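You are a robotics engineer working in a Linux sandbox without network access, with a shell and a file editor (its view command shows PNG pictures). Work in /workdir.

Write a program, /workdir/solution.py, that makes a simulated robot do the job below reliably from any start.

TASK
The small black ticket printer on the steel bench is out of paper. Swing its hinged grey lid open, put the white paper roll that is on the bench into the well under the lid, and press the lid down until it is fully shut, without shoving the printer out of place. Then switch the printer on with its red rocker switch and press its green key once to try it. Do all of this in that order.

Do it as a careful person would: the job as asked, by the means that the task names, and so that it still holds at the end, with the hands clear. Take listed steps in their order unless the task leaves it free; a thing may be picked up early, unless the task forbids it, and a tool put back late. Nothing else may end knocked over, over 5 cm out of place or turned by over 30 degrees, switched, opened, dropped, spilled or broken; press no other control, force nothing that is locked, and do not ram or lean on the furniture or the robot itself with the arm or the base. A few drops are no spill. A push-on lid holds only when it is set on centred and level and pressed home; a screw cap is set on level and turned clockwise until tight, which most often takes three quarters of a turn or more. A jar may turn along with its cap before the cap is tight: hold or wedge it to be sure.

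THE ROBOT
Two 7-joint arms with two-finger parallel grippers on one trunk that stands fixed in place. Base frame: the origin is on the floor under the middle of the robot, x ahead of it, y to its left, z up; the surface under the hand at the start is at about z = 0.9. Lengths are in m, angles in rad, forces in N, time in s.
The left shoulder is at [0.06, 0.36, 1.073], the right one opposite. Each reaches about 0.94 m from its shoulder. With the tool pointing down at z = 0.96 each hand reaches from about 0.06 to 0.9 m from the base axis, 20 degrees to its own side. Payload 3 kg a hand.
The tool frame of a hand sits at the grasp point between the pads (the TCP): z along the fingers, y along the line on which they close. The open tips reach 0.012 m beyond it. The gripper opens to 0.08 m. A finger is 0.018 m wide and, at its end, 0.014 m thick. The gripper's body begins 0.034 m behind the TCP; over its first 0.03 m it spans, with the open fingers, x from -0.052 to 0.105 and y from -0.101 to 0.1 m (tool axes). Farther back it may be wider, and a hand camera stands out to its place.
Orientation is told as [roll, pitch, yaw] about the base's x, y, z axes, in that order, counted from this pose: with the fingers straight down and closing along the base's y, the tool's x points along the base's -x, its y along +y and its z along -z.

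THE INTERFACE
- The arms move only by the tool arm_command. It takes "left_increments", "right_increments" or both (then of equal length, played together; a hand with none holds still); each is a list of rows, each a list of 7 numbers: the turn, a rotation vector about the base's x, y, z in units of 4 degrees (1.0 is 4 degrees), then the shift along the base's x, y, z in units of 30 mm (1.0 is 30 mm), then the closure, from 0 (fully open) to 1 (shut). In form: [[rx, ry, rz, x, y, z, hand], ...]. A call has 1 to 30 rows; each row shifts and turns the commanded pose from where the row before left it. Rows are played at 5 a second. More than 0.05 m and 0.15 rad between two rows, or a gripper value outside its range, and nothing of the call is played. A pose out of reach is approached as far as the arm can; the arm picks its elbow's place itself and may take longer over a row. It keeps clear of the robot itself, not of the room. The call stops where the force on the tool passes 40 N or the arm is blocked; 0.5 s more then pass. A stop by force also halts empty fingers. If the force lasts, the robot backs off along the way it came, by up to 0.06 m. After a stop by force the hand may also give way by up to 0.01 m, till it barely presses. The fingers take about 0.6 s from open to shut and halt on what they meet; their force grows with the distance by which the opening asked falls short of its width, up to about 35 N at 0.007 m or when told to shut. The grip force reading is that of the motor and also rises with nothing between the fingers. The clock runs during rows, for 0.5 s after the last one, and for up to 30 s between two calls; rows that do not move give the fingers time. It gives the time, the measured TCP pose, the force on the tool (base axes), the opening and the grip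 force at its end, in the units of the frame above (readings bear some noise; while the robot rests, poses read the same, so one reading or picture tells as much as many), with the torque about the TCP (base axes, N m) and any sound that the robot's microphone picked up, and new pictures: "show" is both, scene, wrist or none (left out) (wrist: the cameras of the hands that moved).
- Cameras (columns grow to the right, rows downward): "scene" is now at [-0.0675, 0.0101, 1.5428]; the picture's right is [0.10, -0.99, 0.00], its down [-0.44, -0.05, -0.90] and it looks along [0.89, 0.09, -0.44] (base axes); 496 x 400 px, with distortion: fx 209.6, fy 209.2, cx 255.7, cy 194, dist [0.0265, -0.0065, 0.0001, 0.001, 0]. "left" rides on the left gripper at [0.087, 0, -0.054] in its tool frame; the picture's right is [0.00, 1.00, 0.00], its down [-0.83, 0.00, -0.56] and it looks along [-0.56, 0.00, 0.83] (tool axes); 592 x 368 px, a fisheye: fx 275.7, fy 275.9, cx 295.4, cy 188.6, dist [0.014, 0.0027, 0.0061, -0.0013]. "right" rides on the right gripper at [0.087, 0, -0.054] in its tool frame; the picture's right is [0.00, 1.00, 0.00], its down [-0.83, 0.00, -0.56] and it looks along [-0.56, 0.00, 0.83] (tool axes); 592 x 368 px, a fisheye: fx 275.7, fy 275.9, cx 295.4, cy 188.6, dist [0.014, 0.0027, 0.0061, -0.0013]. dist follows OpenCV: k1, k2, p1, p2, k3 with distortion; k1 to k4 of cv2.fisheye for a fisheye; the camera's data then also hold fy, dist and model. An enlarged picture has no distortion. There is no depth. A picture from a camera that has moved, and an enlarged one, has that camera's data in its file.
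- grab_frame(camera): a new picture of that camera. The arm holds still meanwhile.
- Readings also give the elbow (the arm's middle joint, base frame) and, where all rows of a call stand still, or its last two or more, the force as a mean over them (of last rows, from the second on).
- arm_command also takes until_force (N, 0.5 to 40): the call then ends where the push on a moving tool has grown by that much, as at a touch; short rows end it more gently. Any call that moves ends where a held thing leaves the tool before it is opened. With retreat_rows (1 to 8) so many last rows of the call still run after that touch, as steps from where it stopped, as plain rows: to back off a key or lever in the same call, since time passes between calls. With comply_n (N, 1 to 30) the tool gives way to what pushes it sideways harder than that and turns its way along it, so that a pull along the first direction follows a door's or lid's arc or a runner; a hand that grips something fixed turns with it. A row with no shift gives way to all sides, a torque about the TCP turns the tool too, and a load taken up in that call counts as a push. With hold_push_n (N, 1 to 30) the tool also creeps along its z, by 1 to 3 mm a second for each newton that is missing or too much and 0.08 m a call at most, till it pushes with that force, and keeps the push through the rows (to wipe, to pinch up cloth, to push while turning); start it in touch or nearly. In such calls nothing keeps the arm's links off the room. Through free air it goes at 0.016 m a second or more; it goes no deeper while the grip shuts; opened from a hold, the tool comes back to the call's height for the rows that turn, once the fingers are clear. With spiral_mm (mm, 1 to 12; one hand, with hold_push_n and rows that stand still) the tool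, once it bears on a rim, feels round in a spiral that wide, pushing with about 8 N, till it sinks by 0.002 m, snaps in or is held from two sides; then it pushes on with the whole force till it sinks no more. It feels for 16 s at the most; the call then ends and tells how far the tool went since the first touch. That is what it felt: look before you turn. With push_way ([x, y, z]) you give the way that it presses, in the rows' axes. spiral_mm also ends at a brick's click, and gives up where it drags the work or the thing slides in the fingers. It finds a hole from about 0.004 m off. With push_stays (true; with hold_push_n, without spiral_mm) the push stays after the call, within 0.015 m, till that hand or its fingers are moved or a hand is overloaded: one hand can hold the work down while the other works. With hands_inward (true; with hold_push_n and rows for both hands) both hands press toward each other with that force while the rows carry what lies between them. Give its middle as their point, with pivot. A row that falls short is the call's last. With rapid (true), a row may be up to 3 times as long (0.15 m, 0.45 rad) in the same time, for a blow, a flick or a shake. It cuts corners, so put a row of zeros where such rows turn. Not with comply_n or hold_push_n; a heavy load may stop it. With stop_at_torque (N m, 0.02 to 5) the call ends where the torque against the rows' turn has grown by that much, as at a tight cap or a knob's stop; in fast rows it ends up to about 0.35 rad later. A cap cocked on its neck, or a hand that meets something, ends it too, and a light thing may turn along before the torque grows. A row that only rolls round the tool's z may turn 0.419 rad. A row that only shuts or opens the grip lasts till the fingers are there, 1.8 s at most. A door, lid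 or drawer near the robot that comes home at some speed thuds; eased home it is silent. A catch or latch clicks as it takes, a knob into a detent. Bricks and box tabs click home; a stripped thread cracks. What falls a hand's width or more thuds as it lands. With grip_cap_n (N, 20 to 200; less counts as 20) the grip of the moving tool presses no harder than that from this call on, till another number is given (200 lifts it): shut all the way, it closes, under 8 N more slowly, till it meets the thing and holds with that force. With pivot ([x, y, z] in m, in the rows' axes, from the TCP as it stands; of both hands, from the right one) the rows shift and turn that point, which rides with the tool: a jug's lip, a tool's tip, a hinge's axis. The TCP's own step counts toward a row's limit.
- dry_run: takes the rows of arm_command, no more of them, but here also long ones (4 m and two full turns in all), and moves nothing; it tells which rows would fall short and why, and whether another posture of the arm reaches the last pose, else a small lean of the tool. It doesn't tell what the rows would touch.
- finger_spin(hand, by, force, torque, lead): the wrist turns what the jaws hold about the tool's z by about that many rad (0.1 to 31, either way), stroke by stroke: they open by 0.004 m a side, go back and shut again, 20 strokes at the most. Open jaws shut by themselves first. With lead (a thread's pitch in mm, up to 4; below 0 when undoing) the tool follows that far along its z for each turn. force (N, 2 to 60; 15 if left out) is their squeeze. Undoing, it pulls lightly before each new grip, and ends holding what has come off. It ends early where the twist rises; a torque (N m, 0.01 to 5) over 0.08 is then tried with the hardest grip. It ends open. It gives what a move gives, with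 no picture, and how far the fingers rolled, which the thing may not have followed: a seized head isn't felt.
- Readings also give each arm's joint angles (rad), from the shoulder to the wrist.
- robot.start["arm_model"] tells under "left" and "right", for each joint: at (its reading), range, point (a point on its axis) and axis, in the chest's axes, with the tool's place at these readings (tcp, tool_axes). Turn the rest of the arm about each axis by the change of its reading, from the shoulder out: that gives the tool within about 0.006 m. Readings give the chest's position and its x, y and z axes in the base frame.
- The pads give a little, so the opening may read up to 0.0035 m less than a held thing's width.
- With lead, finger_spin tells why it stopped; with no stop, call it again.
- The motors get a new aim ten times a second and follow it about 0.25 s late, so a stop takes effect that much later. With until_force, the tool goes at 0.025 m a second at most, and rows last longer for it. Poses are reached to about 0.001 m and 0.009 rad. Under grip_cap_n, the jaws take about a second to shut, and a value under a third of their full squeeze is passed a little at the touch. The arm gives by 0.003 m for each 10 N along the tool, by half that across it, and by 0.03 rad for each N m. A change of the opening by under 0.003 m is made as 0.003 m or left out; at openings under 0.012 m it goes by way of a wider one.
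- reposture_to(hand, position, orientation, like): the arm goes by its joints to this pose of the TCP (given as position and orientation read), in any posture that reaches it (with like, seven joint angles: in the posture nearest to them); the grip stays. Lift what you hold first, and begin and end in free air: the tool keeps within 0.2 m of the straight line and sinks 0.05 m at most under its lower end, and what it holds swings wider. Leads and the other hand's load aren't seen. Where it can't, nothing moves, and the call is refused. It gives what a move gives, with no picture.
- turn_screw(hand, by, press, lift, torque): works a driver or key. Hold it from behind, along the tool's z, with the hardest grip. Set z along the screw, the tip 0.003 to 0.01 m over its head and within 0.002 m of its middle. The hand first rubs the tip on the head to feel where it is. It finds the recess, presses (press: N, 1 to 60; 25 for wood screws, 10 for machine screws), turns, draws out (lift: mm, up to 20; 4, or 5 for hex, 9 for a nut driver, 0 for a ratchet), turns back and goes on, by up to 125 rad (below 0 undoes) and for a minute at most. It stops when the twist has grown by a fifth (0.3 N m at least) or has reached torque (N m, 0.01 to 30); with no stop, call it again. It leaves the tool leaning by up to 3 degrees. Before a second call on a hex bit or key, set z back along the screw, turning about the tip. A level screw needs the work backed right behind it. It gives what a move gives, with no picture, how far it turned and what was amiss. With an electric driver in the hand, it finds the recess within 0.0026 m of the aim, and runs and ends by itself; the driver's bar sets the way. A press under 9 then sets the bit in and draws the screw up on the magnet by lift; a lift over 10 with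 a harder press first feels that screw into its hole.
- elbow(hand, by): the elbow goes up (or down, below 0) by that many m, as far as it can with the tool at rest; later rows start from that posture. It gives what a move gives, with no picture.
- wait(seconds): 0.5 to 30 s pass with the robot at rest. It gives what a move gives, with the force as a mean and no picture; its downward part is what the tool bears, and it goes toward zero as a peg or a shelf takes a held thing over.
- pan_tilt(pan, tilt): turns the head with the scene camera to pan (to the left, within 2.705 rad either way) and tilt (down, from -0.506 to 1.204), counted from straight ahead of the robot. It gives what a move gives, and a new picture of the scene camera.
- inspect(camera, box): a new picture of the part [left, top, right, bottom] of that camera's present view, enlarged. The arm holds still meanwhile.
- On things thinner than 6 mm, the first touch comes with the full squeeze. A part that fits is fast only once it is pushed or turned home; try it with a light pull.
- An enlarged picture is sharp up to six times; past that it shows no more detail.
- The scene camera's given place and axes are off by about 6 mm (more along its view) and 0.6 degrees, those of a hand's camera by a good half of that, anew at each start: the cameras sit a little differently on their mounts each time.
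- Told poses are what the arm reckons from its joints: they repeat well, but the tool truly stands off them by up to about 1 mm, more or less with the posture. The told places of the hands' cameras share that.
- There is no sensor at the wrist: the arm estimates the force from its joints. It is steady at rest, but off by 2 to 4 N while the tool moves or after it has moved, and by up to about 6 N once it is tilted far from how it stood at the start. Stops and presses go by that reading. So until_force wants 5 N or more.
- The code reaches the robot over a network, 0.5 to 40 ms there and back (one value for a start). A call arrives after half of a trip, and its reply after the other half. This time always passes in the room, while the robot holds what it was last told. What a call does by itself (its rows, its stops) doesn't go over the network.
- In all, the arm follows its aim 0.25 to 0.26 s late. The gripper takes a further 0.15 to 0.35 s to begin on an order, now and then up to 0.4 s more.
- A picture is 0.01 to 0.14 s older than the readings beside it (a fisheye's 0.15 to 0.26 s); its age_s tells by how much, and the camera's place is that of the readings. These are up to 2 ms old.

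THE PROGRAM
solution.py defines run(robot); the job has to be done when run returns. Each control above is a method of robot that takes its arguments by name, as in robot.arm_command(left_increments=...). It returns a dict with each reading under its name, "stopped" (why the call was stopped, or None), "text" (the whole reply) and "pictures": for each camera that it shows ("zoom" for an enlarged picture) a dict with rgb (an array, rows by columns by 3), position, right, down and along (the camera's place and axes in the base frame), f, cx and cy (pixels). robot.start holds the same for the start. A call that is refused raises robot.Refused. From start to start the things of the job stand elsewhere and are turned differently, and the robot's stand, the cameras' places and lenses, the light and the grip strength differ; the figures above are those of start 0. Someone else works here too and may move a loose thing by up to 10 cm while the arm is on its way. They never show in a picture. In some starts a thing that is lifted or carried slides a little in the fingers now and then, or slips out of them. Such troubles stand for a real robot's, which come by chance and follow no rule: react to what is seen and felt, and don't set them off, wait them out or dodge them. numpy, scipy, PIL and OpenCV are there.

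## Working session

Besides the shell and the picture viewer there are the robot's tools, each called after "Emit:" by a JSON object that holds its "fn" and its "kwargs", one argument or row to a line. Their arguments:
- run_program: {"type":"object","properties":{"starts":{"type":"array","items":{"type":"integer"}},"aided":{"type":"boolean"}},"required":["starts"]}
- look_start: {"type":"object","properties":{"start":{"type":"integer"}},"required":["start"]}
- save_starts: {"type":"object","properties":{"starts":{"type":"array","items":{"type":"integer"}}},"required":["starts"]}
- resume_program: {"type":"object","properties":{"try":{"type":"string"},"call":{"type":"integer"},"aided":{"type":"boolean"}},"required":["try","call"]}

Start 0 reads:
t: 0.0
left_position: [0.467, 0.1311, 1.3308]
left_orientation: [0.0, 0.0, 0.0]
left_force: [0.0, 0.0, 0.0]
left_moment: [0.0, 0.0, 0.0]
left_gripper_width: 0.08
left_finger_force: 0.0
left_joint angles: [0.342, -0.222, 0.143, 1.642, 0.031, 1.721, 0.485]
left_elbow: [0.0659, 0.346, 1.3991]
right_position: [0.5013, -0.2832, 1.2885]
right_orientation: [-0.002, 0.0, 0.002]
right_force: [0.0, 0.0, 0.0]
right_moment: [0.0, 0.0, 0.0]
right_gripper_width: 0.08
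right_finger_force: 0.0
right_joint angles: [0.082, -0.319, 0.073, 1.854, 0.021, 1.607, 0.15]
right_elbow: [0.0382, -0.356, 1.3989]
chest position: [0.0001, -0.0001, 1.0729]
chest axes: [[1.0, 0.0, 0.0], [0.0, 1.0, 0.0], [0.0, 0.0, 1.0]]
head pan, tilt: [0.103, 0.461]
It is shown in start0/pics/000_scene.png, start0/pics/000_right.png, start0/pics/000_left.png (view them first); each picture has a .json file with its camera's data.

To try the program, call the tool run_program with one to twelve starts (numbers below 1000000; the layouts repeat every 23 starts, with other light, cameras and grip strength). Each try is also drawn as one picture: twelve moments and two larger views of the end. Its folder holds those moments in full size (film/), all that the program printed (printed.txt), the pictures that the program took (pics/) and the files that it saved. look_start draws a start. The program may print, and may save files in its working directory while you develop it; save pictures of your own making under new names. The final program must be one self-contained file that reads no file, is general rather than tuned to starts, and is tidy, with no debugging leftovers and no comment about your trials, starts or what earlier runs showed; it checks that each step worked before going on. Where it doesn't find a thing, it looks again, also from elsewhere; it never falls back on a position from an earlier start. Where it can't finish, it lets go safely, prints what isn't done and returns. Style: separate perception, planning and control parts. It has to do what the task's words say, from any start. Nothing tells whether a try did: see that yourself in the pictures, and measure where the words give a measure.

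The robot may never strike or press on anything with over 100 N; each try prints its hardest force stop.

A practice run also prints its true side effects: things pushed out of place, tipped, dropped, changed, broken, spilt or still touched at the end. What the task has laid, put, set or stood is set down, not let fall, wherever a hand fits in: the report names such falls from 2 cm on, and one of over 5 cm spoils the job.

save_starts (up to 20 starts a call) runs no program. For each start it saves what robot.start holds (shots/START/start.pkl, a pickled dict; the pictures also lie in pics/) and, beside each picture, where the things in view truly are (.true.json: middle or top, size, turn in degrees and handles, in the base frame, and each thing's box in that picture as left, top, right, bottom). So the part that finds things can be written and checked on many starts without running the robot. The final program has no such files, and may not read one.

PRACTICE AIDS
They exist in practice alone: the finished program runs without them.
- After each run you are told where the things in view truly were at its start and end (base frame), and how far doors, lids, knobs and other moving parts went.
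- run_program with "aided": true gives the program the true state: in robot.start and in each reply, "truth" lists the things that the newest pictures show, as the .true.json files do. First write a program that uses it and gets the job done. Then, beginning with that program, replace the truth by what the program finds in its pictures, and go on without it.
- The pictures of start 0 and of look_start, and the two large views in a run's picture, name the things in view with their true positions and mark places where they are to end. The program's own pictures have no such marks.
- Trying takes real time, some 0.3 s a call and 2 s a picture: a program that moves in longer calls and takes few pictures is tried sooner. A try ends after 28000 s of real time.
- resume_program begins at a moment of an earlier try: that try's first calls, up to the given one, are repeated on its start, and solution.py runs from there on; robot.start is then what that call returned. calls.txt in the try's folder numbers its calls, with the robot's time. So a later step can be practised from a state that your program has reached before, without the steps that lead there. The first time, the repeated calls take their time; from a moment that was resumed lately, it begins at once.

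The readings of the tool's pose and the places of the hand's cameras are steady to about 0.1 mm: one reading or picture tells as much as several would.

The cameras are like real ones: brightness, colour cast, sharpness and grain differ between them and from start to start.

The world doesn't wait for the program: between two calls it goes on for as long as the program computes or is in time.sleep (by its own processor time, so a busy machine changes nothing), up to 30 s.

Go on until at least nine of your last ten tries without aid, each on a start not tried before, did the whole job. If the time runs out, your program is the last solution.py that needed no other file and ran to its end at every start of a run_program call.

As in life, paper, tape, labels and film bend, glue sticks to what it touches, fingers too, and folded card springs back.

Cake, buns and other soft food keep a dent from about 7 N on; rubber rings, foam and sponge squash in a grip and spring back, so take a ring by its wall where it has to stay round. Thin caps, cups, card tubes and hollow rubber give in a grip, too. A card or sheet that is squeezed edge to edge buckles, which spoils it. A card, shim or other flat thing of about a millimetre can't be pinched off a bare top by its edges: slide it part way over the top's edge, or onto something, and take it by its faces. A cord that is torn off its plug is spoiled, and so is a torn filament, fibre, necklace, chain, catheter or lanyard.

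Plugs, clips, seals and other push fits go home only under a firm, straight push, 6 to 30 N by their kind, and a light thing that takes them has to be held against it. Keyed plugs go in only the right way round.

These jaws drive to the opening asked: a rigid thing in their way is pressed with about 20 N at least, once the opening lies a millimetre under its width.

```bash
cd /workdir; ls -laR . | head -50; cat start0/pics/*.json; nproc; free -g; python3 -V; pip list 2>/dev/null
```

```text
.:
total 16
drwxr-xr-x  4 agent agent 4096 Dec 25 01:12 .
drwxr-xr-x 22 root  root  4096 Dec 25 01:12 ..
drwxr-xr-x  2 agent agent 4096 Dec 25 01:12 pics
drwxr-xr-x  3 agent agent 4096 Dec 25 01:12 start0

./pics:
total 8
drwxr-xr-x 2 agent agent 4096 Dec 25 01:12 .
drwxr-xr-x 4 agent agent 4096 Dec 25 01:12 ..

./start0:
total 12
drwxr-xr-x 3 agent agent 4096 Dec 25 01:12 .
drwxr-xr-x 4 agent agent 4096 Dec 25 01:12 ..
drwxr-xr-x 2 agent agent 4096 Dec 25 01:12 pics

./start0/pics:
total 852
drwxr-xr-x 2 agent agent   4096 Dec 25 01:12 .
drwxr-xr-x 3 agent agent   4096 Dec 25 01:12 ..
-rw-r--r-- 1 agent agent    268 Jan  1  1970 000_left.json
-rw-r--r-- 1 agent agent 269940 Jan  1  1970 000_left.png
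-rw-r--r-- 1 agent agent    270 Jan  1  1970 000_right.json
-rw-r--r-- 1 agent agent 306029 Jan  1  1970 000_right.png
-rw-r--r-- 1 agent agent    274 Jan  1  1970 000_scene.json
-rw-r--r-- 1 agent agent 270734 Jan  1  1970 000_scene.png
{"position": [0.3811, 0.1323, 1.385], "right": [-0.0014, 1.0, 0.0005], "down": [0.8281, 0.001, 0.5607], "along": [0.5607, 0.0012, -0.8281], "f": 275.7, "cx": 295.4, "cy": 188.6, "fy": 275.9, "dist": [0.014, 0.0027, 0.0061, -0.0013], "model": "fisheye", "age_s": 0.209}{"position": [0.4147, -0.2825, 1.3413], "right": [-0.0034, 1.0, -0.001], "down": [0.8276, 0.0033, 0.5613], "along": [0.5613, 0.0011, -0.8276], "f": 275.7, "cx": 295.4, "cy": 188.6, "fy": 275.9, "dist": [0.014, 0.0027, 0.0061, -0.0013], "model": "fisheye", "age_s": 0.17}{"position": [-0.0675, 0.0101, 1.5428], "right": [0.1034, -0.9946, 0.0], "down": [-0.4425, -0.046, -0.8956], "along": [0.8908, 0.0926, -0.4449], "f": 209.6, "cx": 255.7, "cy": 194.0, "fy": 209.2, "dist": [0.0265, -0.0065, 0.0001, 0.001, 0], "model": "radial", "age_s": 0.04}2
               total        used        free      shared  buff/cache   available
Mem:               3           0           3           0           0           3
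Swap:              0           0           0
Python 3.13.15
```

View /workdir/start0/pics/000_scene.png

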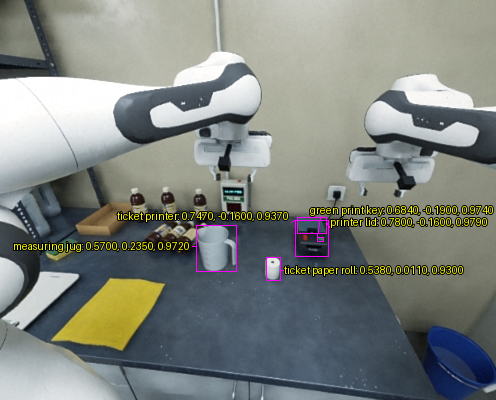

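View /workdir/start0/pics/000_right.png

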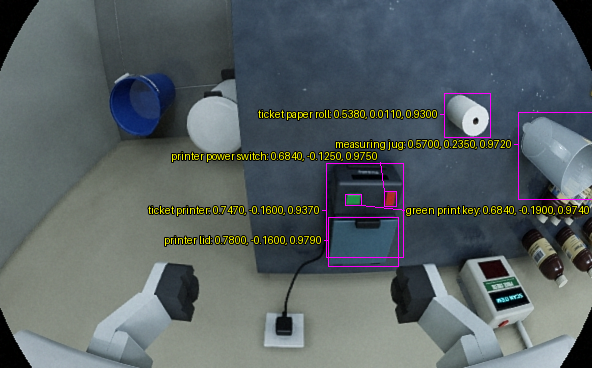

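View /workdir/start0/pics/000_left.png

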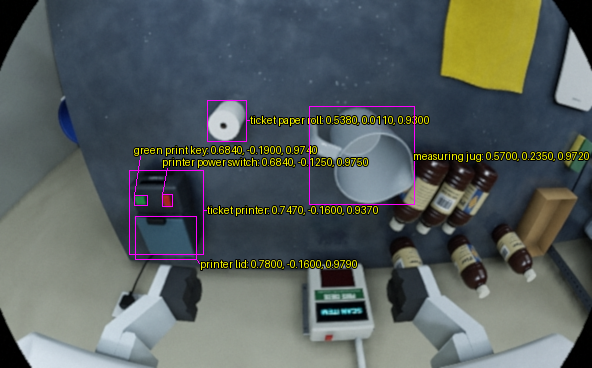

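Emit:
{"fn": "save_starts", "kwargs": {
  "starts": [0,1,2,3,4,5,6,7,8,9,10,11]
}}

```text
shots/0: start.pkl, pics/000_scene.true.json, pics/000_right.true.json, pics/000_left.true.json
shots/1: start.pkl, pics/000_scene.true.json, pics/000_right.true.json, pics/000_left.true.json
shots/2: start.pkl, pics/000_scene.true.json, pics/000_right.true.json, pics/000_left.true.json
shots/3: start.pkl, pics/000_scene.true.json, pics/000_right.true.json, pics/000_left.true.json
shots/4: start.pkl, pics/000_scene.true.json, pics/000_right.true.json, pics/000_left.true.json
shots/5: start.pkl, pics/000_scene.true.json, pics/000_right.true.json, pics/000_left.true.json
shots/6: start.pkl, pics/000_scene.true.json, pics/000_right.true.json, pics/000_left.true.json
shots/7: start.pkl, pics/000_scene.true.json, pics/000_right.true.json, pics/000_left.true.json
shots/8: start.pkl, pics/000_scene.true.json, pics/000_right.true.json, pics/000_left.true.json
shots/9: start.pkl, pics/000_scene.true.json, pics/000_right.true.json, pics/000_left.true.json
shots/10: start.pkl, pics/000_scene.true.json, pics/000_right.true.json, pics/000_left.true.json
shots/11: start.pkl, pics/000_scene.true.json, pics/000_right.true.json, pics/000_left.true.json
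```

```bash
cd /workdir; python3 -c "
import numpy, scipy, cv2, PIL
print(numpy.__version__, scipy.__version__, cv2.__version__, PIL.__version__)
try:
    import matplotlib; print('mpl')
except Exception as e: print(e)
"
```

```text
2.3.5 1.16.1 4.12.0 12.3.0
No module named 'matplotlib'
```

```bash
cd /workdir; ls -R shots/0; cat shots/0/pics/000_right.true.json; echo; python3 -c "
import pickle
s=pickle.load(open('shots/0/start.pkl','rb'))
for k,v in s.items():
    if k=='pictures':
        for c,p in v.items(): print(c,{a:(b.shape if a=='rgb' else b) for a,b in p.items()})
    else: print(k,':',v)
"
```

```text
shots/0:
pics
start.pkl

shots/0/pics:
000_left.json
000_left.png
000_left.true.json
000_right.json
000_right.png
000_right.true.json
000_scene.json
000_scene.png
000_scene.true.json
{"time_s": 0.0, "things": [{"name": "printer lid", "centre": [0.78, -0.16, 0.979], "handles": [[0.728, -0.16, 0.988]], "moves": "turns", "axis": [0.0, 1.0, 0.0], "pivot": [0.847, -0.16, 0.975], "now": -0.0, "shut_open": [0.0, 100.0], "box": [328, 217, 398, 266]}, {"name": "ticket paper roll", "centre": [0.538, 0.011, 0.93], "size": [0.054, 0.054, 0.06], "yaw": -85.0, "tilt": 0, "foot_top_z": [0.9, 0.96], "box": [444, 93, 490, 137]}, {"name": "printer power switch", "centre": [0.684, -0.125, 0.975], "handles": [[0.691, -0.125, 0.979]], "moves": "turns", "axis": [0.0, -1.0, 0.0], "pivot": [0.684, -0.125, 0.973], "now": 8.0, "shut_open": [8.0, -8.0], "box": [384, 191, 396, 206]}, {"name": "green print key", "centre": [0.684, -0.19, 0.974], "handles": [[0.684, -0.19, 0.978]], "moves": "slides", "axis": [0.0, 0.0, -1.0], "now": -0.0, "shut_open": [0.0, 0.004], "box": [345, 194, 361, 205]}, {"name": "measuring jug", "centre": [0.57, 0.235, 0.972], "size": [0.173, 0.12, 0.145], "yaw":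 -110.0, "tilt": 0, "foot_top_z": [0.9, 1.045], "handles": [[0.543, 0.159, 0.98]], "box": [518, 112, 602, 199]}, {"name": "ticket printer", "centre": [0.747, -0.16, 0.937], "size": [0.12, 0.196, 0.074], "yaw": -90.0, "tilt": 0, "foot_top_z": [0.9, 0.974], "box": [326, 163, 403, 257]}]}
stopped : None
text : t: 0.0
left_position: [0.467, 0.1311, 1.3308]
left_orientation: [0.0, 0.0, 0.0]
left_force: [0.0, 0.0, 0.0]
left_moment: [0.0, 0.0, 0.0]
left_gripper_width: 0.08
left_finger_force: 0.0
left_joint angles: [0.342, -0.222, 0.143, 1.642, 0.031, 1.721, 0.485]
left_elbow: [0.0659, 0.346, 1.3991]
right_position: [0.5013, -0.2832, 1.2885]
right_orientation: [-0.002, 0.0, 0.002]
right_force: [0.0, 0.0, 0.0]
right_moment: [0.0, 0.0, 0.0]
right_gripper_width: 0.08
right_finger_force: 0.0
right_joint angles: [0.082, -0.319, 0.073, 1.854, 0.021, 1.607, 0.15]
right_elbow: [0.0382, -0.356, 1.3989]
chest position: [0.0001, -0.0001, 1.0729]
chest axes: [[1.0, 0.0, 0.0], [0.0, 1.0, 0.0], [0.0, 0.0, 1.0]]
head pan, tilt: [0.103, 0.461]
t : 0.0
left_position : [0.467, 0.1311, 1.3308]
left_orientation : [0.0, 0.0, 0.0]
left_force : [0.0, 0.0, 0.0]
left_moment : [0.0, 0.0, 0.0]
left_gripper_width : 0.08
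left_finger_force : 0.0
left_joint angles : [0.342, -0.222, 0.143, 1.642, 0.031, 1.721, 0.485]
left_elbow : [0.0659, 0.346, 1.3991]
right_position : [0.5013, -0.2832, 1.2885]
right_orientation : [-0.002, 0.0, 0.002]
right_force : [0.0, 0.0, 0.0]
right_moment : [0.0, 0.0, 0.0]
right_gripper_width : 0.08
right_finger_force : 0.0
right_joint angles : [0.082, -0.319, 0.073, 1.854, 0.021, 1.607, 0.15]
right_elbow : [0.0382, -0.356, 1.3989]
chest position : [0.0001, -0.0001, 1.0729]
chest axes : [[1.0, 0.0, 0.0], [0.0, 1.0, 0.0], [0.0, 0.0, 1.0]]
head pan, tilt : [0.103, 0.461]
scene {'position': array([-0.0675,  0.0101,  1.5428]), 'right': array([ 0.1034, -0.9946,  0.    ]), 'down': array([-0.4425, -0.046 , -0.8956]), 'along': array([ 0.8908,  0.0926, -0.4449]), 'f': 209.6, 'cx': 255.7, 'cy': 194.0, 'fy': 209.2, 'dist': array([ 0.0265, -0.0065,  0.0001,  0.001 ,  0.    ]), 'model': 'radial', 'age_s': 0.04, 'rgb': (400, 496, 3)}
right {'position': array([ 0.4147, -0.2825,  1.3413]), 'right': array([-0.0034,  1.    , -0.001 ]), 'down': array([0.8276, 0.0033, 0.5613]), 'along': array([ 0.5613,  0.0011, -0.8276]), 'f': 275.7, 'cx': 295.4, 'cy': 188.6, 'fy': 275.9, 'dist': array([ 0.014 ,  0.0027,  0.0061, -0.0013]), 'model': 'fisheye', 'age_s': 0.17, 'rgb': (368, 592, 3)}
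left {'position': array([0.3811, 0.1323, 1.385 ]), 'right': array([-1.4e-03,  1.0e+00,  5.0e-04]), 'down': array([0.8281, 0.001 , 0.5607]), 'along': array([ 0.5607,  0.0012, -0.8281]), 'f': 275.7, 'cx': 295.4, 'cy': 188.6, 'fy': 275.9, 'dist': array([ 0.014 ,  0.0027,  0.0061, -0.0013]), 'model': 'fisheye', 'age_s': 0.209, 'rgb': (368, 592, 3)}
arm_model : {'left': {'at': [0.34174, -0.22201, 0.14224, 1.64148, 0.03159, 1.72055, 0.48573], 'range': [[-2.86234, 2.86234], [-1.72788, 1.72788], [-2.86234, 2.86234], [0.10472, 3.03687], [-2.86234, 2.86234], [-0.57596, 3.12414], [-3.64774, 2.07694]], 'point': [[0.06, 0.36, 0.0], [0.06, 0.36, 0.0], [-0.0056, 0.3833, 0.3082], [0.0656, 0.3456, 0.3262], [0.3894, 0.1719, 0.4648], [0.3894, 0.1719, 0.4648], [0.4672, 0.1309, 0.3577]], 'axis': [[0.0, 0.0, -1.0], [0.3352, 0.9422, 0.0], [0.2075, -0.0738, -0.9754], [0.4621, 0.8863, 0.0312], [-0.8747, 0.4613, -0.1485], [0.4665, 0.8845, 0.0001], [0.0006, -0.0004, 1.0]], 'slides': [False, False, False, False, False, False, False], 'tcp': [0.4671, 0.1309, 0.2577], 'tool_axes': [[-1.0, -0.0004, 0.0006], [-0.0004, 1.0, 0.0004], [-0.0006, 0.0004, -1.0]]}, 'right': {'at': [0.08238, -0.32009, 0.07243, 1.85302, 0.02164, 1.60762, 0.14957], 'range': [[-2.86234, 2.86234], [-1.72788, 1.72788], [-2.86234, 2.86234], [0.10472, 3.03687], [-2.86234, 2.86234], [-0.57596, 3.12414], [-3.64774, 2.07694]], 'point': [[0.06, -0.36, 0.0], [0.06, -0.36, 0.0], [-0.0391, -0.3682, 0.2999], [0.0382, -0.3558, 0.3258], [0.4143, -0.2963, 0.4225], [0.4143, -0.2963, 0.4225], [0.5013, -0.2831, 0.3155]], 'axis': [[0.0, 0.0, 1.0], [-0.0823, 0.9966, 0.0], [-0.3136, -0.0259, 0.9492], [-0.1505, 0.9883, -0.0228], [0.9878, 0.1513, 0.037], [-0.1514, 0.9885, -0.0011], [0.0004, -0.0011, -1.0]], 'slides': [False, False, False, False, False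, False, False], 'tcp': [0.5013, -0.2832, 0.2155], 'tool_axes': [[-1.0, -0.0023, -0.0004], [-0.0023, 1.0, -0.0011], [0.0004, -0.0011, -1.0]]}}
```

```bash
cd /workdir; python3 -c "
import json,glob
for i in range(12):
    d={}
    for c in ['scene','left','right']:
        j=json.load(open(f'shots/{i}/pics/000_{c}.true.json'))
        for t in (j if isinstance(j,list) else j.get('things',j)):
            d[t['name']]=t
    print(i)
    for n,t in d.items(): print('   ',{k:v for k,v in t.items() if k!='box'})
"
```

```text
0
    {'name': 'printer lid', 'centre': [0.78, -0.16, 0.979], 'handles': [[0.728, -0.16, 0.988]], 'moves': 'turns', 'axis': [0.0, 1.0, 0.0], 'pivot': [0.847, -0.16, 0.975], 'now': -0.0, 'shut_open': [0.0, 100.0]}
    {'name': 'ticket paper roll', 'centre': [0.538, 0.011, 0.93], 'size': [0.054, 0.054, 0.06], 'yaw': -85.0, 'tilt': 0, 'foot_top_z': [0.9, 0.96]}
    {'name': 'printer power switch', 'centre': [0.684, -0.125, 0.975], 'handles': [[0.691, -0.125, 0.979]], 'moves': 'turns', 'axis': [0.0, -1.0, 0.0], 'pivot': [0.684, -0.125, 0.973], 'now': 8.0, 'shut_open': [8.0, -8.0]}
    {'name': 'green print key', 'centre': [0.684, -0.19, 0.974], 'handles': [[0.684, -0.19, 0.978]], 'moves': 'slides', 'axis': [0.0, 0.0, -1.0], 'now': -0.0, 'shut_open': [0.0, 0.004]}
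    {'name': 'measuring jug', 'centre': [0.57, 0.235, 0.972], 'size': [0.173, 0.12, 0.145], 'yaw': -110.0, 'tilt': 0, 'foot_top_z': [0.9, 1.045], 'handles': [[0.543, 0.159, 0.98]]}
    {'name': 'ticket printer', 'centre': [0.747, -0.16, 0.937], 'size': [0.12, 0.196, 0.074], 'yaw': -90.0, 'tilt': 0, 'foot_top_z': [0.9, 0.974]}
1
    {'name': 'printer lid', 'centre': [0.78, -0.11, 0.979], 'handles': [[0.728, -0.11, 0.988]], 'moves': 'turns', 'axis': [0.0, 1.0, 0.0], 'pivot': [0.847, -0.11, 0.975], 'now': -0.0, 'shut_open': [0.0, 100.0]}
    {'name': 'ticket paper roll', 'centre': [0.858, 0.03, 0.93], 'size': [0.054, 0.054, 0.06], 'yaw': -127.0, 'tilt': 0, 'foot_top_z': [0.9, 0.96]}
    {'name': 'printer roll well', 'top': [0.785, -0.11, 0.911], 'size': [0.104, 0.104], 'yaw': -90.0}
    {'name': 'printer power switch', 'centre': [0.684, -0.075, 0.975], 'handles': [[0.691, -0.075, 0.979]], 'moves': 'turns', 'axis': [0.0, -1.0, 0.0], 'pivot': [0.684, -0.075, 0.973], 'now': 8.0, 'shut_open': [8.0, -8.0]}
    {'name': 'green print key', 'centre': [0.684, -0.14, 0.974], 'handles': [[0.684, -0.14, 0.978]], 'moves': 'slides', 'axis': [0.0, 0.0, -1.0], 'now': -0.0, 'shut_open': [0.0, 0.004]}
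    {'name': 'measuring jug', 'centre': [0.57, 0.285, 0.972], 'size': [0.173, 0.12, 0.145], 'yaw': -110.0, 'tilt': 0, 'foot_top_z': [0.9, 1.045], 'handles': [[0.543, 0.209, 0.98]]}
2
    {'name': 'printer lid', 'centre': [0.78, -0.11, 0.979], 'handles': [[0.728, -0.11, 0.988]], 'moves': 'turns', 'axis': [0.0, 1.0, 0.0], 'pivot': [0.847, -0.11, 0.975], 'now': -0.0, 'shut_open': [0.0, 100.0]}
    {'name': 'ticket paper roll', 'centre': [0.654, 0.125, 0.93], 'size': [0.054, 0.054, 0.06], 'yaw': -17.0, 'tilt': 0, 'foot_top_z': [0.9, 0.96]}
    {'name': 'printer roll well', 'top': [0.785, -0.11, 0.911], 'size': [0.104, 0.104], 'yaw': -90.0}
    {'name': 'printer power switch', 'centre': [0.684, -0.075, 0.975], 'handles': [[0.691, -0.075, 0.979]], 'moves': 'turns', 'axis': [0.0, -1.0, 0.0], 'pivot': [0.684, -0.075, 0.973], 'now': 8.0, 'shut_open': [8.0, -8.0]}
    {'name': 'green print key', 'centre': [0.684, -0.14, 0.974], 'handles': [[0.684, -0.14, 0.978]], 'moves': 'slides', 'axis': [0.0, 0.0, -1.0], 'now': -0.0, 'shut_open': [0.0, 0.004]}
    {'name': 'measuring jug', 'centre': [0.57, 0.285, 0.972], 'size': [0.173, 0.12, 0.145], 'yaw': -110.0, 'tilt': 0, 'foot_top_z': [0.9, 1.045], 'handles': [[0.543, 0.209, 0.98]]}
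    {'name': 'ticket printer', 'centre': [0.747, -0.11, 0.937], 'size': [0.12, 0.196, 0.074], 'yaw': -90.0, 'tilt': 0, 'foot_top_z': [0.9, 0.974]}
3
    {'name': 'printer lid', 'centre': [0.78, -0.16, 0.979], 'handles': [[0.728, -0.16, 0.988]], 'moves': 'turns', 'axis': [0.0, 1.0, 0.0], 'pivot': [0.847, -0.16, 0.975], 'now': -0.0, 'shut_open': [0.0, 100.0]}
    {'name': 'ticket paper roll', 'centre': [0.768, 0.011, 0.93], 'size': [0.054, 0.054, 0.06], 'yaw': 27.0, 'tilt': 0, 'foot_top_z': [0.9, 0.96]}
    {'name': 'printer power switch', 'centre': [0.684, -0.125, 0.975], 'handles': [[0.691, -0.125, 0.979]], 'moves': 'turns', 'axis': [0.0, -1.0, 0.0], 'pivot': [0.684, -0.125, 0.973], 'now': 8.0, 'shut_open': [8.0, -8.0]}
    {'name': 'green print key', 'centre': [0.684, -0.19, 0.974], 'handles': [[0.684, -0.19, 0.978]], 'moves': 'slides', 'axis': [0.0, 0.0, -1.0], 'now': -0.0, 'shut_open': [0.0, 0.004]}
    {'name': 'measuring jug', 'centre': [0.57, 0.235, 0.972], 'size': [0.173, 0.12, 0.145], 'yaw': -110.0, 'tilt': 0, 'foot_top_z': [0.9, 1.045], 'handles': [[0.543, 0.159, 0.98]]}
4
    {'name': 'printer lid', 'centre': [0.78, -0.16, 0.979], 'handles': [[0.728, -0.16, 0.988]], 'moves': 'turns', 'axis': [0.0, 1.0, 0.0], 'pivot': [0.847, -0.16, 0.975], 'now': -0.0, 'shut_open': [0.0, 100.0]}
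    {'name': 'ticket paper roll', 'centre': [0.726, 0.071, 0.93], 'size': [0.054, 0.054, 0.06], 'yaw': -170.0, 'tilt': 0, 'foot_top_z': [0.9, 0.96]}
    {'name': 'printer roll well', 'top': [0.785, -0.16, 0.911], 'size': [0.104, 0.104], 'yaw': -90.0}
    {'name': 'printer power switch', 'centre': [0.684, -0.125, 0.975], 'handles': [[0.691, -0.125, 0.979]], 'moves': 'turns', 'axis': [0.0, -1.0, 0.0], 'pivot': [0.684, -0.125, 0.973], 'now': 8.0, 'shut_open': [8.0, -8.0]}
    {'name': 'green print key', 'centre': [0.684, -0.19, 0.974], 'handles': [[0.684, -0.19, 0.978]], 'moves': 'slides', 'axis': [0.0, 0.0, -1.0], 'now': -0.0, 'shut_open': [0.0, 0.004]}
    {'name': 'measuring jug', 'centre': [0.57, 0.235, 0.972], 'size': [0.173, 0.12, 0.145], 'yaw': -110.0, 'tilt': 0, 'foot_top_z': [0.9, 1.045], 'handles': [[0.543, 0.159, 0.98]]}
    {'name': 'ticket printer', 'centre': [0.747, -0.16, 0.937], 'size': [0.12, 0.196, 0.074], 'yaw': -90.0, 'tilt': 0, 'foot_top_z': [0.9, 0.974]}
5
    {'name': 'printer lid', 'centre': [0.78, -0.16, 0.979], 'handles': [[0.728, -0.16, 0.988]], 'moves': 'turns', 'axis': [0.0, 1.0, 0.0], 'pivot': [0.847, -0.16, 0.975], 'now': -0.0, 'shut_open': [0.0, 100.0]}
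    {'name': 'ticket paper roll', 'centre': [0.787, 0.077, 0.93], 'size': [0.054, 0.054, 0.06], 'yaw': 55.0, 'tilt': 0, 'foot_top_z': [0.9, 0.96]}
    {'name': 'printer power switch', 'centre': [0.684, -0.125, 0.975], 'handles': [[0.691, -0.125, 0.979]], 'moves': 'turns', 'axis': [0.0, -1.0, 0.0], 'pivot': [0.684, -0.125, 0.973], 'now': 8.0, 'shut_open': [8.0, -8.0]}
    {'name': 'green print key', 'centre': [0.684, -0.19, 0.974], 'handles': [[0.684, -0.19, 0.978]], 'moves': 'slides', 'axis': [0.0, 0.0, -1.0], 'now': -0.0, 'shut_open': [0.0, 0.004]}
    {'name': 'measuring jug', 'centre': [0.57, 0.235, 0.972], 'size': [0.173, 0.12, 0.145], 'yaw': -110.0, 'tilt': 0, 'foot_top_z': [0.9, 1.045], 'handles': [[0.543, 0.159, 0.98]]}
    {'name': 'price checker switch', 'centre': [0.947, 0.205, 1.12], 'handles': [[0.956, 0.205, 1.122]], 'moves': 'turns', 'axis': [0.0, -1.0, 0.0], 'pivot': [0.947, 0.205, 1.118], 'now': -8.0, 'shut_open': [8.0, -8.0]}
    {'name': 'pine disinfectant bottle', 'centre': [0.695, 0.389, 0.934], 'size': [0.068, 0.068, 0.185], 'yaw': 74.0, 'tilt': 90, 'foot_top_z': [0.89, 0.978]}
    {'name': 'cream cap', 'centre': [0.882, 0.41, 1.079], 'size': [0.03, 0.03, 0.019], 'yaw': -116.0, 'tilt': 0, 'foot_top_z': [1.069, 1.088]}
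    {'name': 'ticket printer', 'centre': [0.747, -0.16, 0.937], 'size': [0.12, 0.196, 0.074], 'yaw': -90.0, 'tilt': 0, 'foot_top_z': [0.9, 0.974]}
    {'name': 'ticket printer plug', 'centre': [0.969, -0.31, 1.06], 'size': [0.036, 0.04, 0.043], 'yaw': -90.0, 'tilt': 90, 'foot_top_z': [1.04, 1.08]}
6
    {'name': 'printer lid', 'centre': [0.78, -0.11, 0.979], 'handles': [[0.728, -0.11, 0.988]], 'moves': 'turns', 'axis': [0.0, 1.0, 0.0], 'pivot': [0.847, -0.11, 0.975], 'now': -0.0, 'shut_open': [0.0, 100.0]}
    {'name': 'ticket paper roll', 'centre': [0.882, 0.065, 0.93], 'size': [0.054, 0.054, 0.06], 'yaw': -31.0, 'tilt': 0, 'foot_top_z': [0.9, 0.96]}
    {'name': 'printer power switch', 'centre': [0.684, -0.075, 0.975], 'handles': [[0.691, -0.075, 0.979]], 'moves': 'turns', 'axis': [0.0, -1.0, 0.0], 'pivot': [0.684, -0.075, 0.973], 'now': 8.0, 'shut_open': [8.0, -8.0]}
    {'name': 'green print key', 'centre': [0.684, -0.14, 0.974], 'handles': [[0.684, -0.14, 0.978]], 'moves': 'slides', 'axis': [0.0, 0.0, -1.0], 'now': -0.0, 'shut_open': [0.0, 0.004]}
    {'name': 'measuring jug', 'centre': [0.57, 0.285, 0.972], 'size': [0.173, 0.12, 0.145], 'yaw': -110.0, 'tilt': 0, 'foot_top_z': [0.9, 1.045], 'handles': [[0.543, 0.209, 0.98]]}
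    {'name': 'price checker switch', 'centre': [0.947, 0.255, 1.12], 'handles': [[0.956, 0.255, 1.122]], 'moves': 'turns', 'axis': [0.0, -1.0, 0.0], 'pivot': [0.947, 0.255, 1.118], 'now': -8.0, 'shut_open': [8.0, -8.0]}
    {'name': 'pine disinfectant bottle', 'centre': [0.695, 0.44, 0.934], 'size': [0.068, 0.068, 0.185], 'yaw': 74.0, 'tilt': 90, 'foot_top_z': [0.89, 0.978]}
    {'name': 'ticket printer', 'centre': [0.747, -0.11, 0.937], 'size': [0.12, 0.196, 0.074], 'yaw': -90.0, 'tilt': 0, 'foot_top_z': [0.9, 0.974]}
7
    {'name': 'printer lid', 'centre': [0.78, -0.11, 0.979], 'handles': [[0.728, -0.11, 0.988]], 'moves': 'turns', 'axis': [0.0, 1.0, 0.0], 'pivot': [0.847, -0.11, 0.975], 'now': -0.0, 'shut_open': [0.0, 100.0]}
    {'name': 'ticket paper roll', 'centre': [0.954, 0.064, 0.93], 'size': [0.054, 0.054, 0.06], 'yaw': 21.0, 'tilt': 0, 'foot_top_z': [0.9, 0.96]}
    {'name': 'printer power switch', 'centre': [0.684, -0.075, 0.975], 'handles': [[0.691, -0.075, 0.979]], 'moves': 'turns', 'axis': [0.0, -1.0, 0.0], 'pivot': [0.684, -0.075, 0.973], 'now': 8.0, 'shut_open': [8.0, -8.0]}
    {'name': 'green print key', 'centre': [0.684, -0.14, 0.974], 'handles': [[0.684, -0.14, 0.978]], 'moves': 'slides', 'axis': [0.0, 0.0, -1.0], 'now': -0.0, 'shut_open': [0.0, 0.004]}
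    {'name': 'measuring jug', 'centre': [0.57, 0.285, 0.972], 'size': [0.173, 0.12, 0.145], 'yaw': -110.0, 'tilt': 0, 'foot_top_z': [0.9, 1.045], 'handles': [[0.543, 0.209, 0.98]]}
    {'name': 'price checker switch', 'centre': [0.947, 0.255, 1.12], 'handles': [[0.956, 0.255, 1.122]], 'moves': 'turns', 'axis': [0.0, -1.0, 0.0], 'pivot': [0.947, 0.255, 1.118], 'now': -8.0, 'shut_open': [8.0, -8.0]}
    {'name': 'ticket printer', 'centre': [0.747, -0.11, 0.937], 'size': [0.12, 0.196, 0.074], 'yaw': -90.0, 'tilt': 0, 'foot_top_z': [0.9, 0.974]}
    {'name': 'pine disinfectant bottle', 'centre': [0.695, 0.44, 0.934], 'size': [0.068, 0.068, 0.185], 'yaw': 74.0, 'tilt': 90, 'foot_top_z': [0.89, 0.978]}
8
    {'name': 'printer lid', 'centre': [0.78, -0.16, 0.979], 'handles': [[0.728, -0.16, 0.988]], 'moves': 'turns', 'axis': [0.0, 1.0, 0.0], 'pivot': [0.847, -0.16, 0.975], 'now': -0.0, 'shut_open': [0.0, 100.0]}
    {'name': 'ticket paper roll', 'centre': [0.845, -0.048, 0.93], 'size': [0.054, 0.054, 0.06], 'yaw': 53.0, 'tilt': 0, 'foot_top_z': [0.9, 0.96]}
    {'name': 'printer power switch', 'centre': [0.684, -0.125, 0.975], 'handles': [[0.691, -0.125, 0.979]], 'moves': 'turns', 'axis': [0.0, -1.0, 0.0], 'pivot': [0.684, -0.125, 0.973], 'now': 8.0, 'shut_open': [8.0, -8.0]}
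    {'name': 'green print key', 'centre': [0.684, -0.19, 0.974], 'handles': [[0.684, -0.19, 0.978]], 'moves': 'slides', 'axis': [0.0, 0.0, -1.0], 'now': -0.0, 'shut_open': [0.0, 0.004]}
    {'name': 'measuring jug', 'centre': [0.57, 0.235, 0.972], 'size': [0.173, 0.12, 0.145], 'yaw': -110.0, 'tilt': 0, 'foot_top_z': [0.9, 1.045], 'handles': [[0.543, 0.159, 0.98]]}
9
    {'name': 'printer lid', 'centre': [0.78, -0.06, 0.979], 'handles': [[0.728, -0.06, 0.988]], 'moves': 'turns', 'axis': [0.0, 1.0, 0.0], 'pivot': [0.847, -0.06, 0.975], 'now': -0.0, 'shut_open': [0.0, 100.0]}
    {'name': 'ticket paper roll', 'centre': [0.648, 0.085, 0.93], 'size': [0.054, 0.054, 0.06], 'yaw': 109.0, 'tilt': 0, 'foot_top_z': [0.9, 0.96]}
    {'name': 'printer power switch', 'centre': [0.684, -0.025, 0.975], 'handles': [[0.691, -0.025, 0.979]], 'moves': 'turns', 'axis': [0.0, -1.0, 0.0], 'pivot': [0.684, -0.025, 0.973], 'now': 8.0, 'shut_open': [8.0, -8.0]}
    {'name': 'green print key', 'centre': [0.684, -0.09, 0.974], 'handles': [[0.684, -0.09, 0.978]], 'moves': 'slides', 'axis': [0.0, 0.0, -1.0], 'now': -0.0, 'shut_open': [0.0, 0.004]}
    {'name': 'measuring jug', 'centre': [0.57, 0.335, 0.972], 'size': [0.173, 0.12, 0.145], 'yaw': -110.0, 'tilt': 0, 'foot_top_z': [0.9, 1.045], 'handles': [[0.543, 0.259, 0.98]]}
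    {'name': 'ticket printer', 'centre': [0.747, -0.06, 0.937], 'size': [0.12, 0.196, 0.074], 'yaw': -90.0, 'tilt': 0, 'foot_top_z': [0.9, 0.974]}
    {'name': 'price checker switch', 'centre': [0.947, 0.305, 1.12], 'handles': [[0.956, 0.305, 1.122]], 'moves': 'turns', 'axis': [0.0, -1.0, 0.0], 'pivot': [0.947, 0.305, 1.118], 'now': -8.0, 'shut_open': [8.0, -8.0]}
    {'name': 'pine disinfectant bottle', 'centre': [0.695, 0.49, 0.934], 'size': [0.068, 0.068, 0.185], 'yaw': 74.0, 'tilt': 90, 'foot_top_z': [0.89, 0.978]}
10
    {'name': 'printer lid', 'centre': [0.78, -0.16, 0.979], 'handles': [[0.728, -0.16, 0.988]], 'moves': 'turns', 'axis': [0.0, 1.0, 0.0], 'pivot': [0.847, -0.16, 0.975], 'now': -0.0, 'shut_open': [0.0, 100.0]}
    {'name': 'ticket paper roll', 'centre': [0.54, -0.067, 0.93], 'size': [0.054, 0.054, 0.06], 'yaw': -44.0, 'tilt': 0, 'foot_top_z': [0.9, 0.96]}
    {'name': 'printer power switch', 'centre': [0.684, -0.125, 0.975], 'handles': [[0.691, -0.125, 0.979]], 'moves': 'turns', 'axis': [0.0, -1.0, 0.0], 'pivot': [0.684, -0.125, 0.973], 'now': 8.0, 'shut_open': [8.0, -8.0]}
    {'name': 'green print key', 'centre': [0.684, -0.19, 0.974], 'handles': [[0.684, -0.19, 0.978]], 'moves': 'slides', 'axis': [0.0, 0.0, -1.0], 'now': -0.0, 'shut_open': [0.0, 0.004]}
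    {'name': 'measuring jug', 'centre': [0.57, 0.235, 0.972], 'size': [0.173, 0.12, 0.145], 'yaw': -110.0, 'tilt': 0, 'foot_top_z': [0.9, 1.045], 'handles': [[0.543, 0.159, 0.98]]}
    {'name': 'ticket printer', 'centre': [0.747, -0.16, 0.937], 'size': [0.12, 0.196, 0.074], 'yaw': -90.0, 'tilt': 0, 'foot_top_z': [0.9, 0.974]}
11
    {'name': 'printer lid', 'centre': [0.78, -0.11, 0.979], 'handles': [[0.728, -0.11, 0.988]], 'moves': 'turns', 'axis': [0.0, 1.0, 0.0], 'pivot': [0.847, -0.11, 0.975], 'now': -0.0, 'shut_open': [0.0, 100.0]}
    {'name': 'ticket paper roll', 'centre': [0.858, 0.011, 0.93], 'size': [0.054, 0.054, 0.06], 'yaw': 42.0, 'tilt': 0, 'foot_top_z': [0.9, 0.96]}
    {'name': 'printer power switch', 'centre': [0.684, -0.075, 0.975], 'handles': [[0.691, -0.075, 0.979]], 'moves': 'turns', 'axis': [0.0, -1.0, 0.0], 'pivot': [0.684, -0.075, 0.973], 'now': 8.0, 'shut_open': [8.0, -8.0]}
    {'name': 'green print key', 'centre': [0.684, -0.14, 0.974], 'handles': [[0.684, -0.14, 0.978]], 'moves': 'slides', 'axis': [0.0, 0.0, -1.0], 'now': -0.0, 'shut_open': [0.0, 0.004]}
    {'name': 'measuring jug', 'centre': [0.57, 0.285, 0.972], 'size': [0.173, 0.12, 0.145], 'yaw': -110.0, 'tilt': 0, 'foot_top_z': [0.9, 1.045], 'handles': [[0.543, 0.209, 0.98]]}
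    {'name': 'ticket printer', 'centre': [0.747, -0.11, 0.937], 'size': [0.12, 0.196, 0.074], 'yaw': -90.0, 'tilt': 0, 'foot_top_z': [0.9, 0.974]}
```

Emit:
{"fn": "save_starts", "kwargs": {
  "starts": [12,13,14,15,16,17,18,19,20,21,22]
}}

```text
shots/12: start.pkl, pics/000_scene.true.json, pics/000_right.true.json, pics/000_left.true.json
shots/13: start.pkl, pics/000_scene.true.json, pics/000_right.true.json, pics/000_left.true.json
shots/14: start.pkl, pics/000_scene.true.json, pics/000_right.true.json, pics/000_left.true.json
shots/15: start.pkl, pics/000_scene.true.json, pics/000_right.true.json, pics/000_left.true.json
shots/16: start.pkl, pics/000_scene.true.json, pics/000_right.true.json, pics/000_left.true.json
shots/17: start.pkl, pics/000_scene.true.json, pics/000_right.true.json, pics/000_left.true.json
shots/18: start.pkl, pics/000_scene.true.json, pics/000_right.true.json, pics/000_left.true.json
shots/19: start.pkl, pics/000_scene.true.json, pics/000_right.true.json, pics/000_left.true.json
shots/20: start.pkl, pics/000_scene.true.json, pics/000_right.true.json, pics/000_left.true.json
shots/21: start.pkl, pics/000_scene.true.json, pics/000_right.true.json, pics/000_left.true.json
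shots/22: start.pkl, pics/000_scene.true.json, pics/000_right.true.json, pics/000_left.true.json
```

```bash
cd /workdir; mkdir -p dev; cat > dev/sheet.py <<'E'
import sys,pickle,numpy as np
from PIL import Image,ImageDraw
ids=[int(a) for a in sys.argv[2:]]
W=496+592*2
im=Image.new('RGB',(W,400*len(ids)))
for r,i in enumerate(ids):
    s=pickle.load(open(f'shots/{i}/start.pkl','rb'))
    x=0
    for c in ['scene','left','right']:
        p=Image.fromarray(s['pictures'][c]['rgb']); im.paste(p,(x,400*r)); x+=p.width
    ImageDraw.Draw(im).text((5,400*r+5),str(i),fill=(255,0,0))
im.save(sys.argv[1])
E
python3 dev/sheet.py dev/s1.png 1 5 7 9
```

```text
(no output)
```

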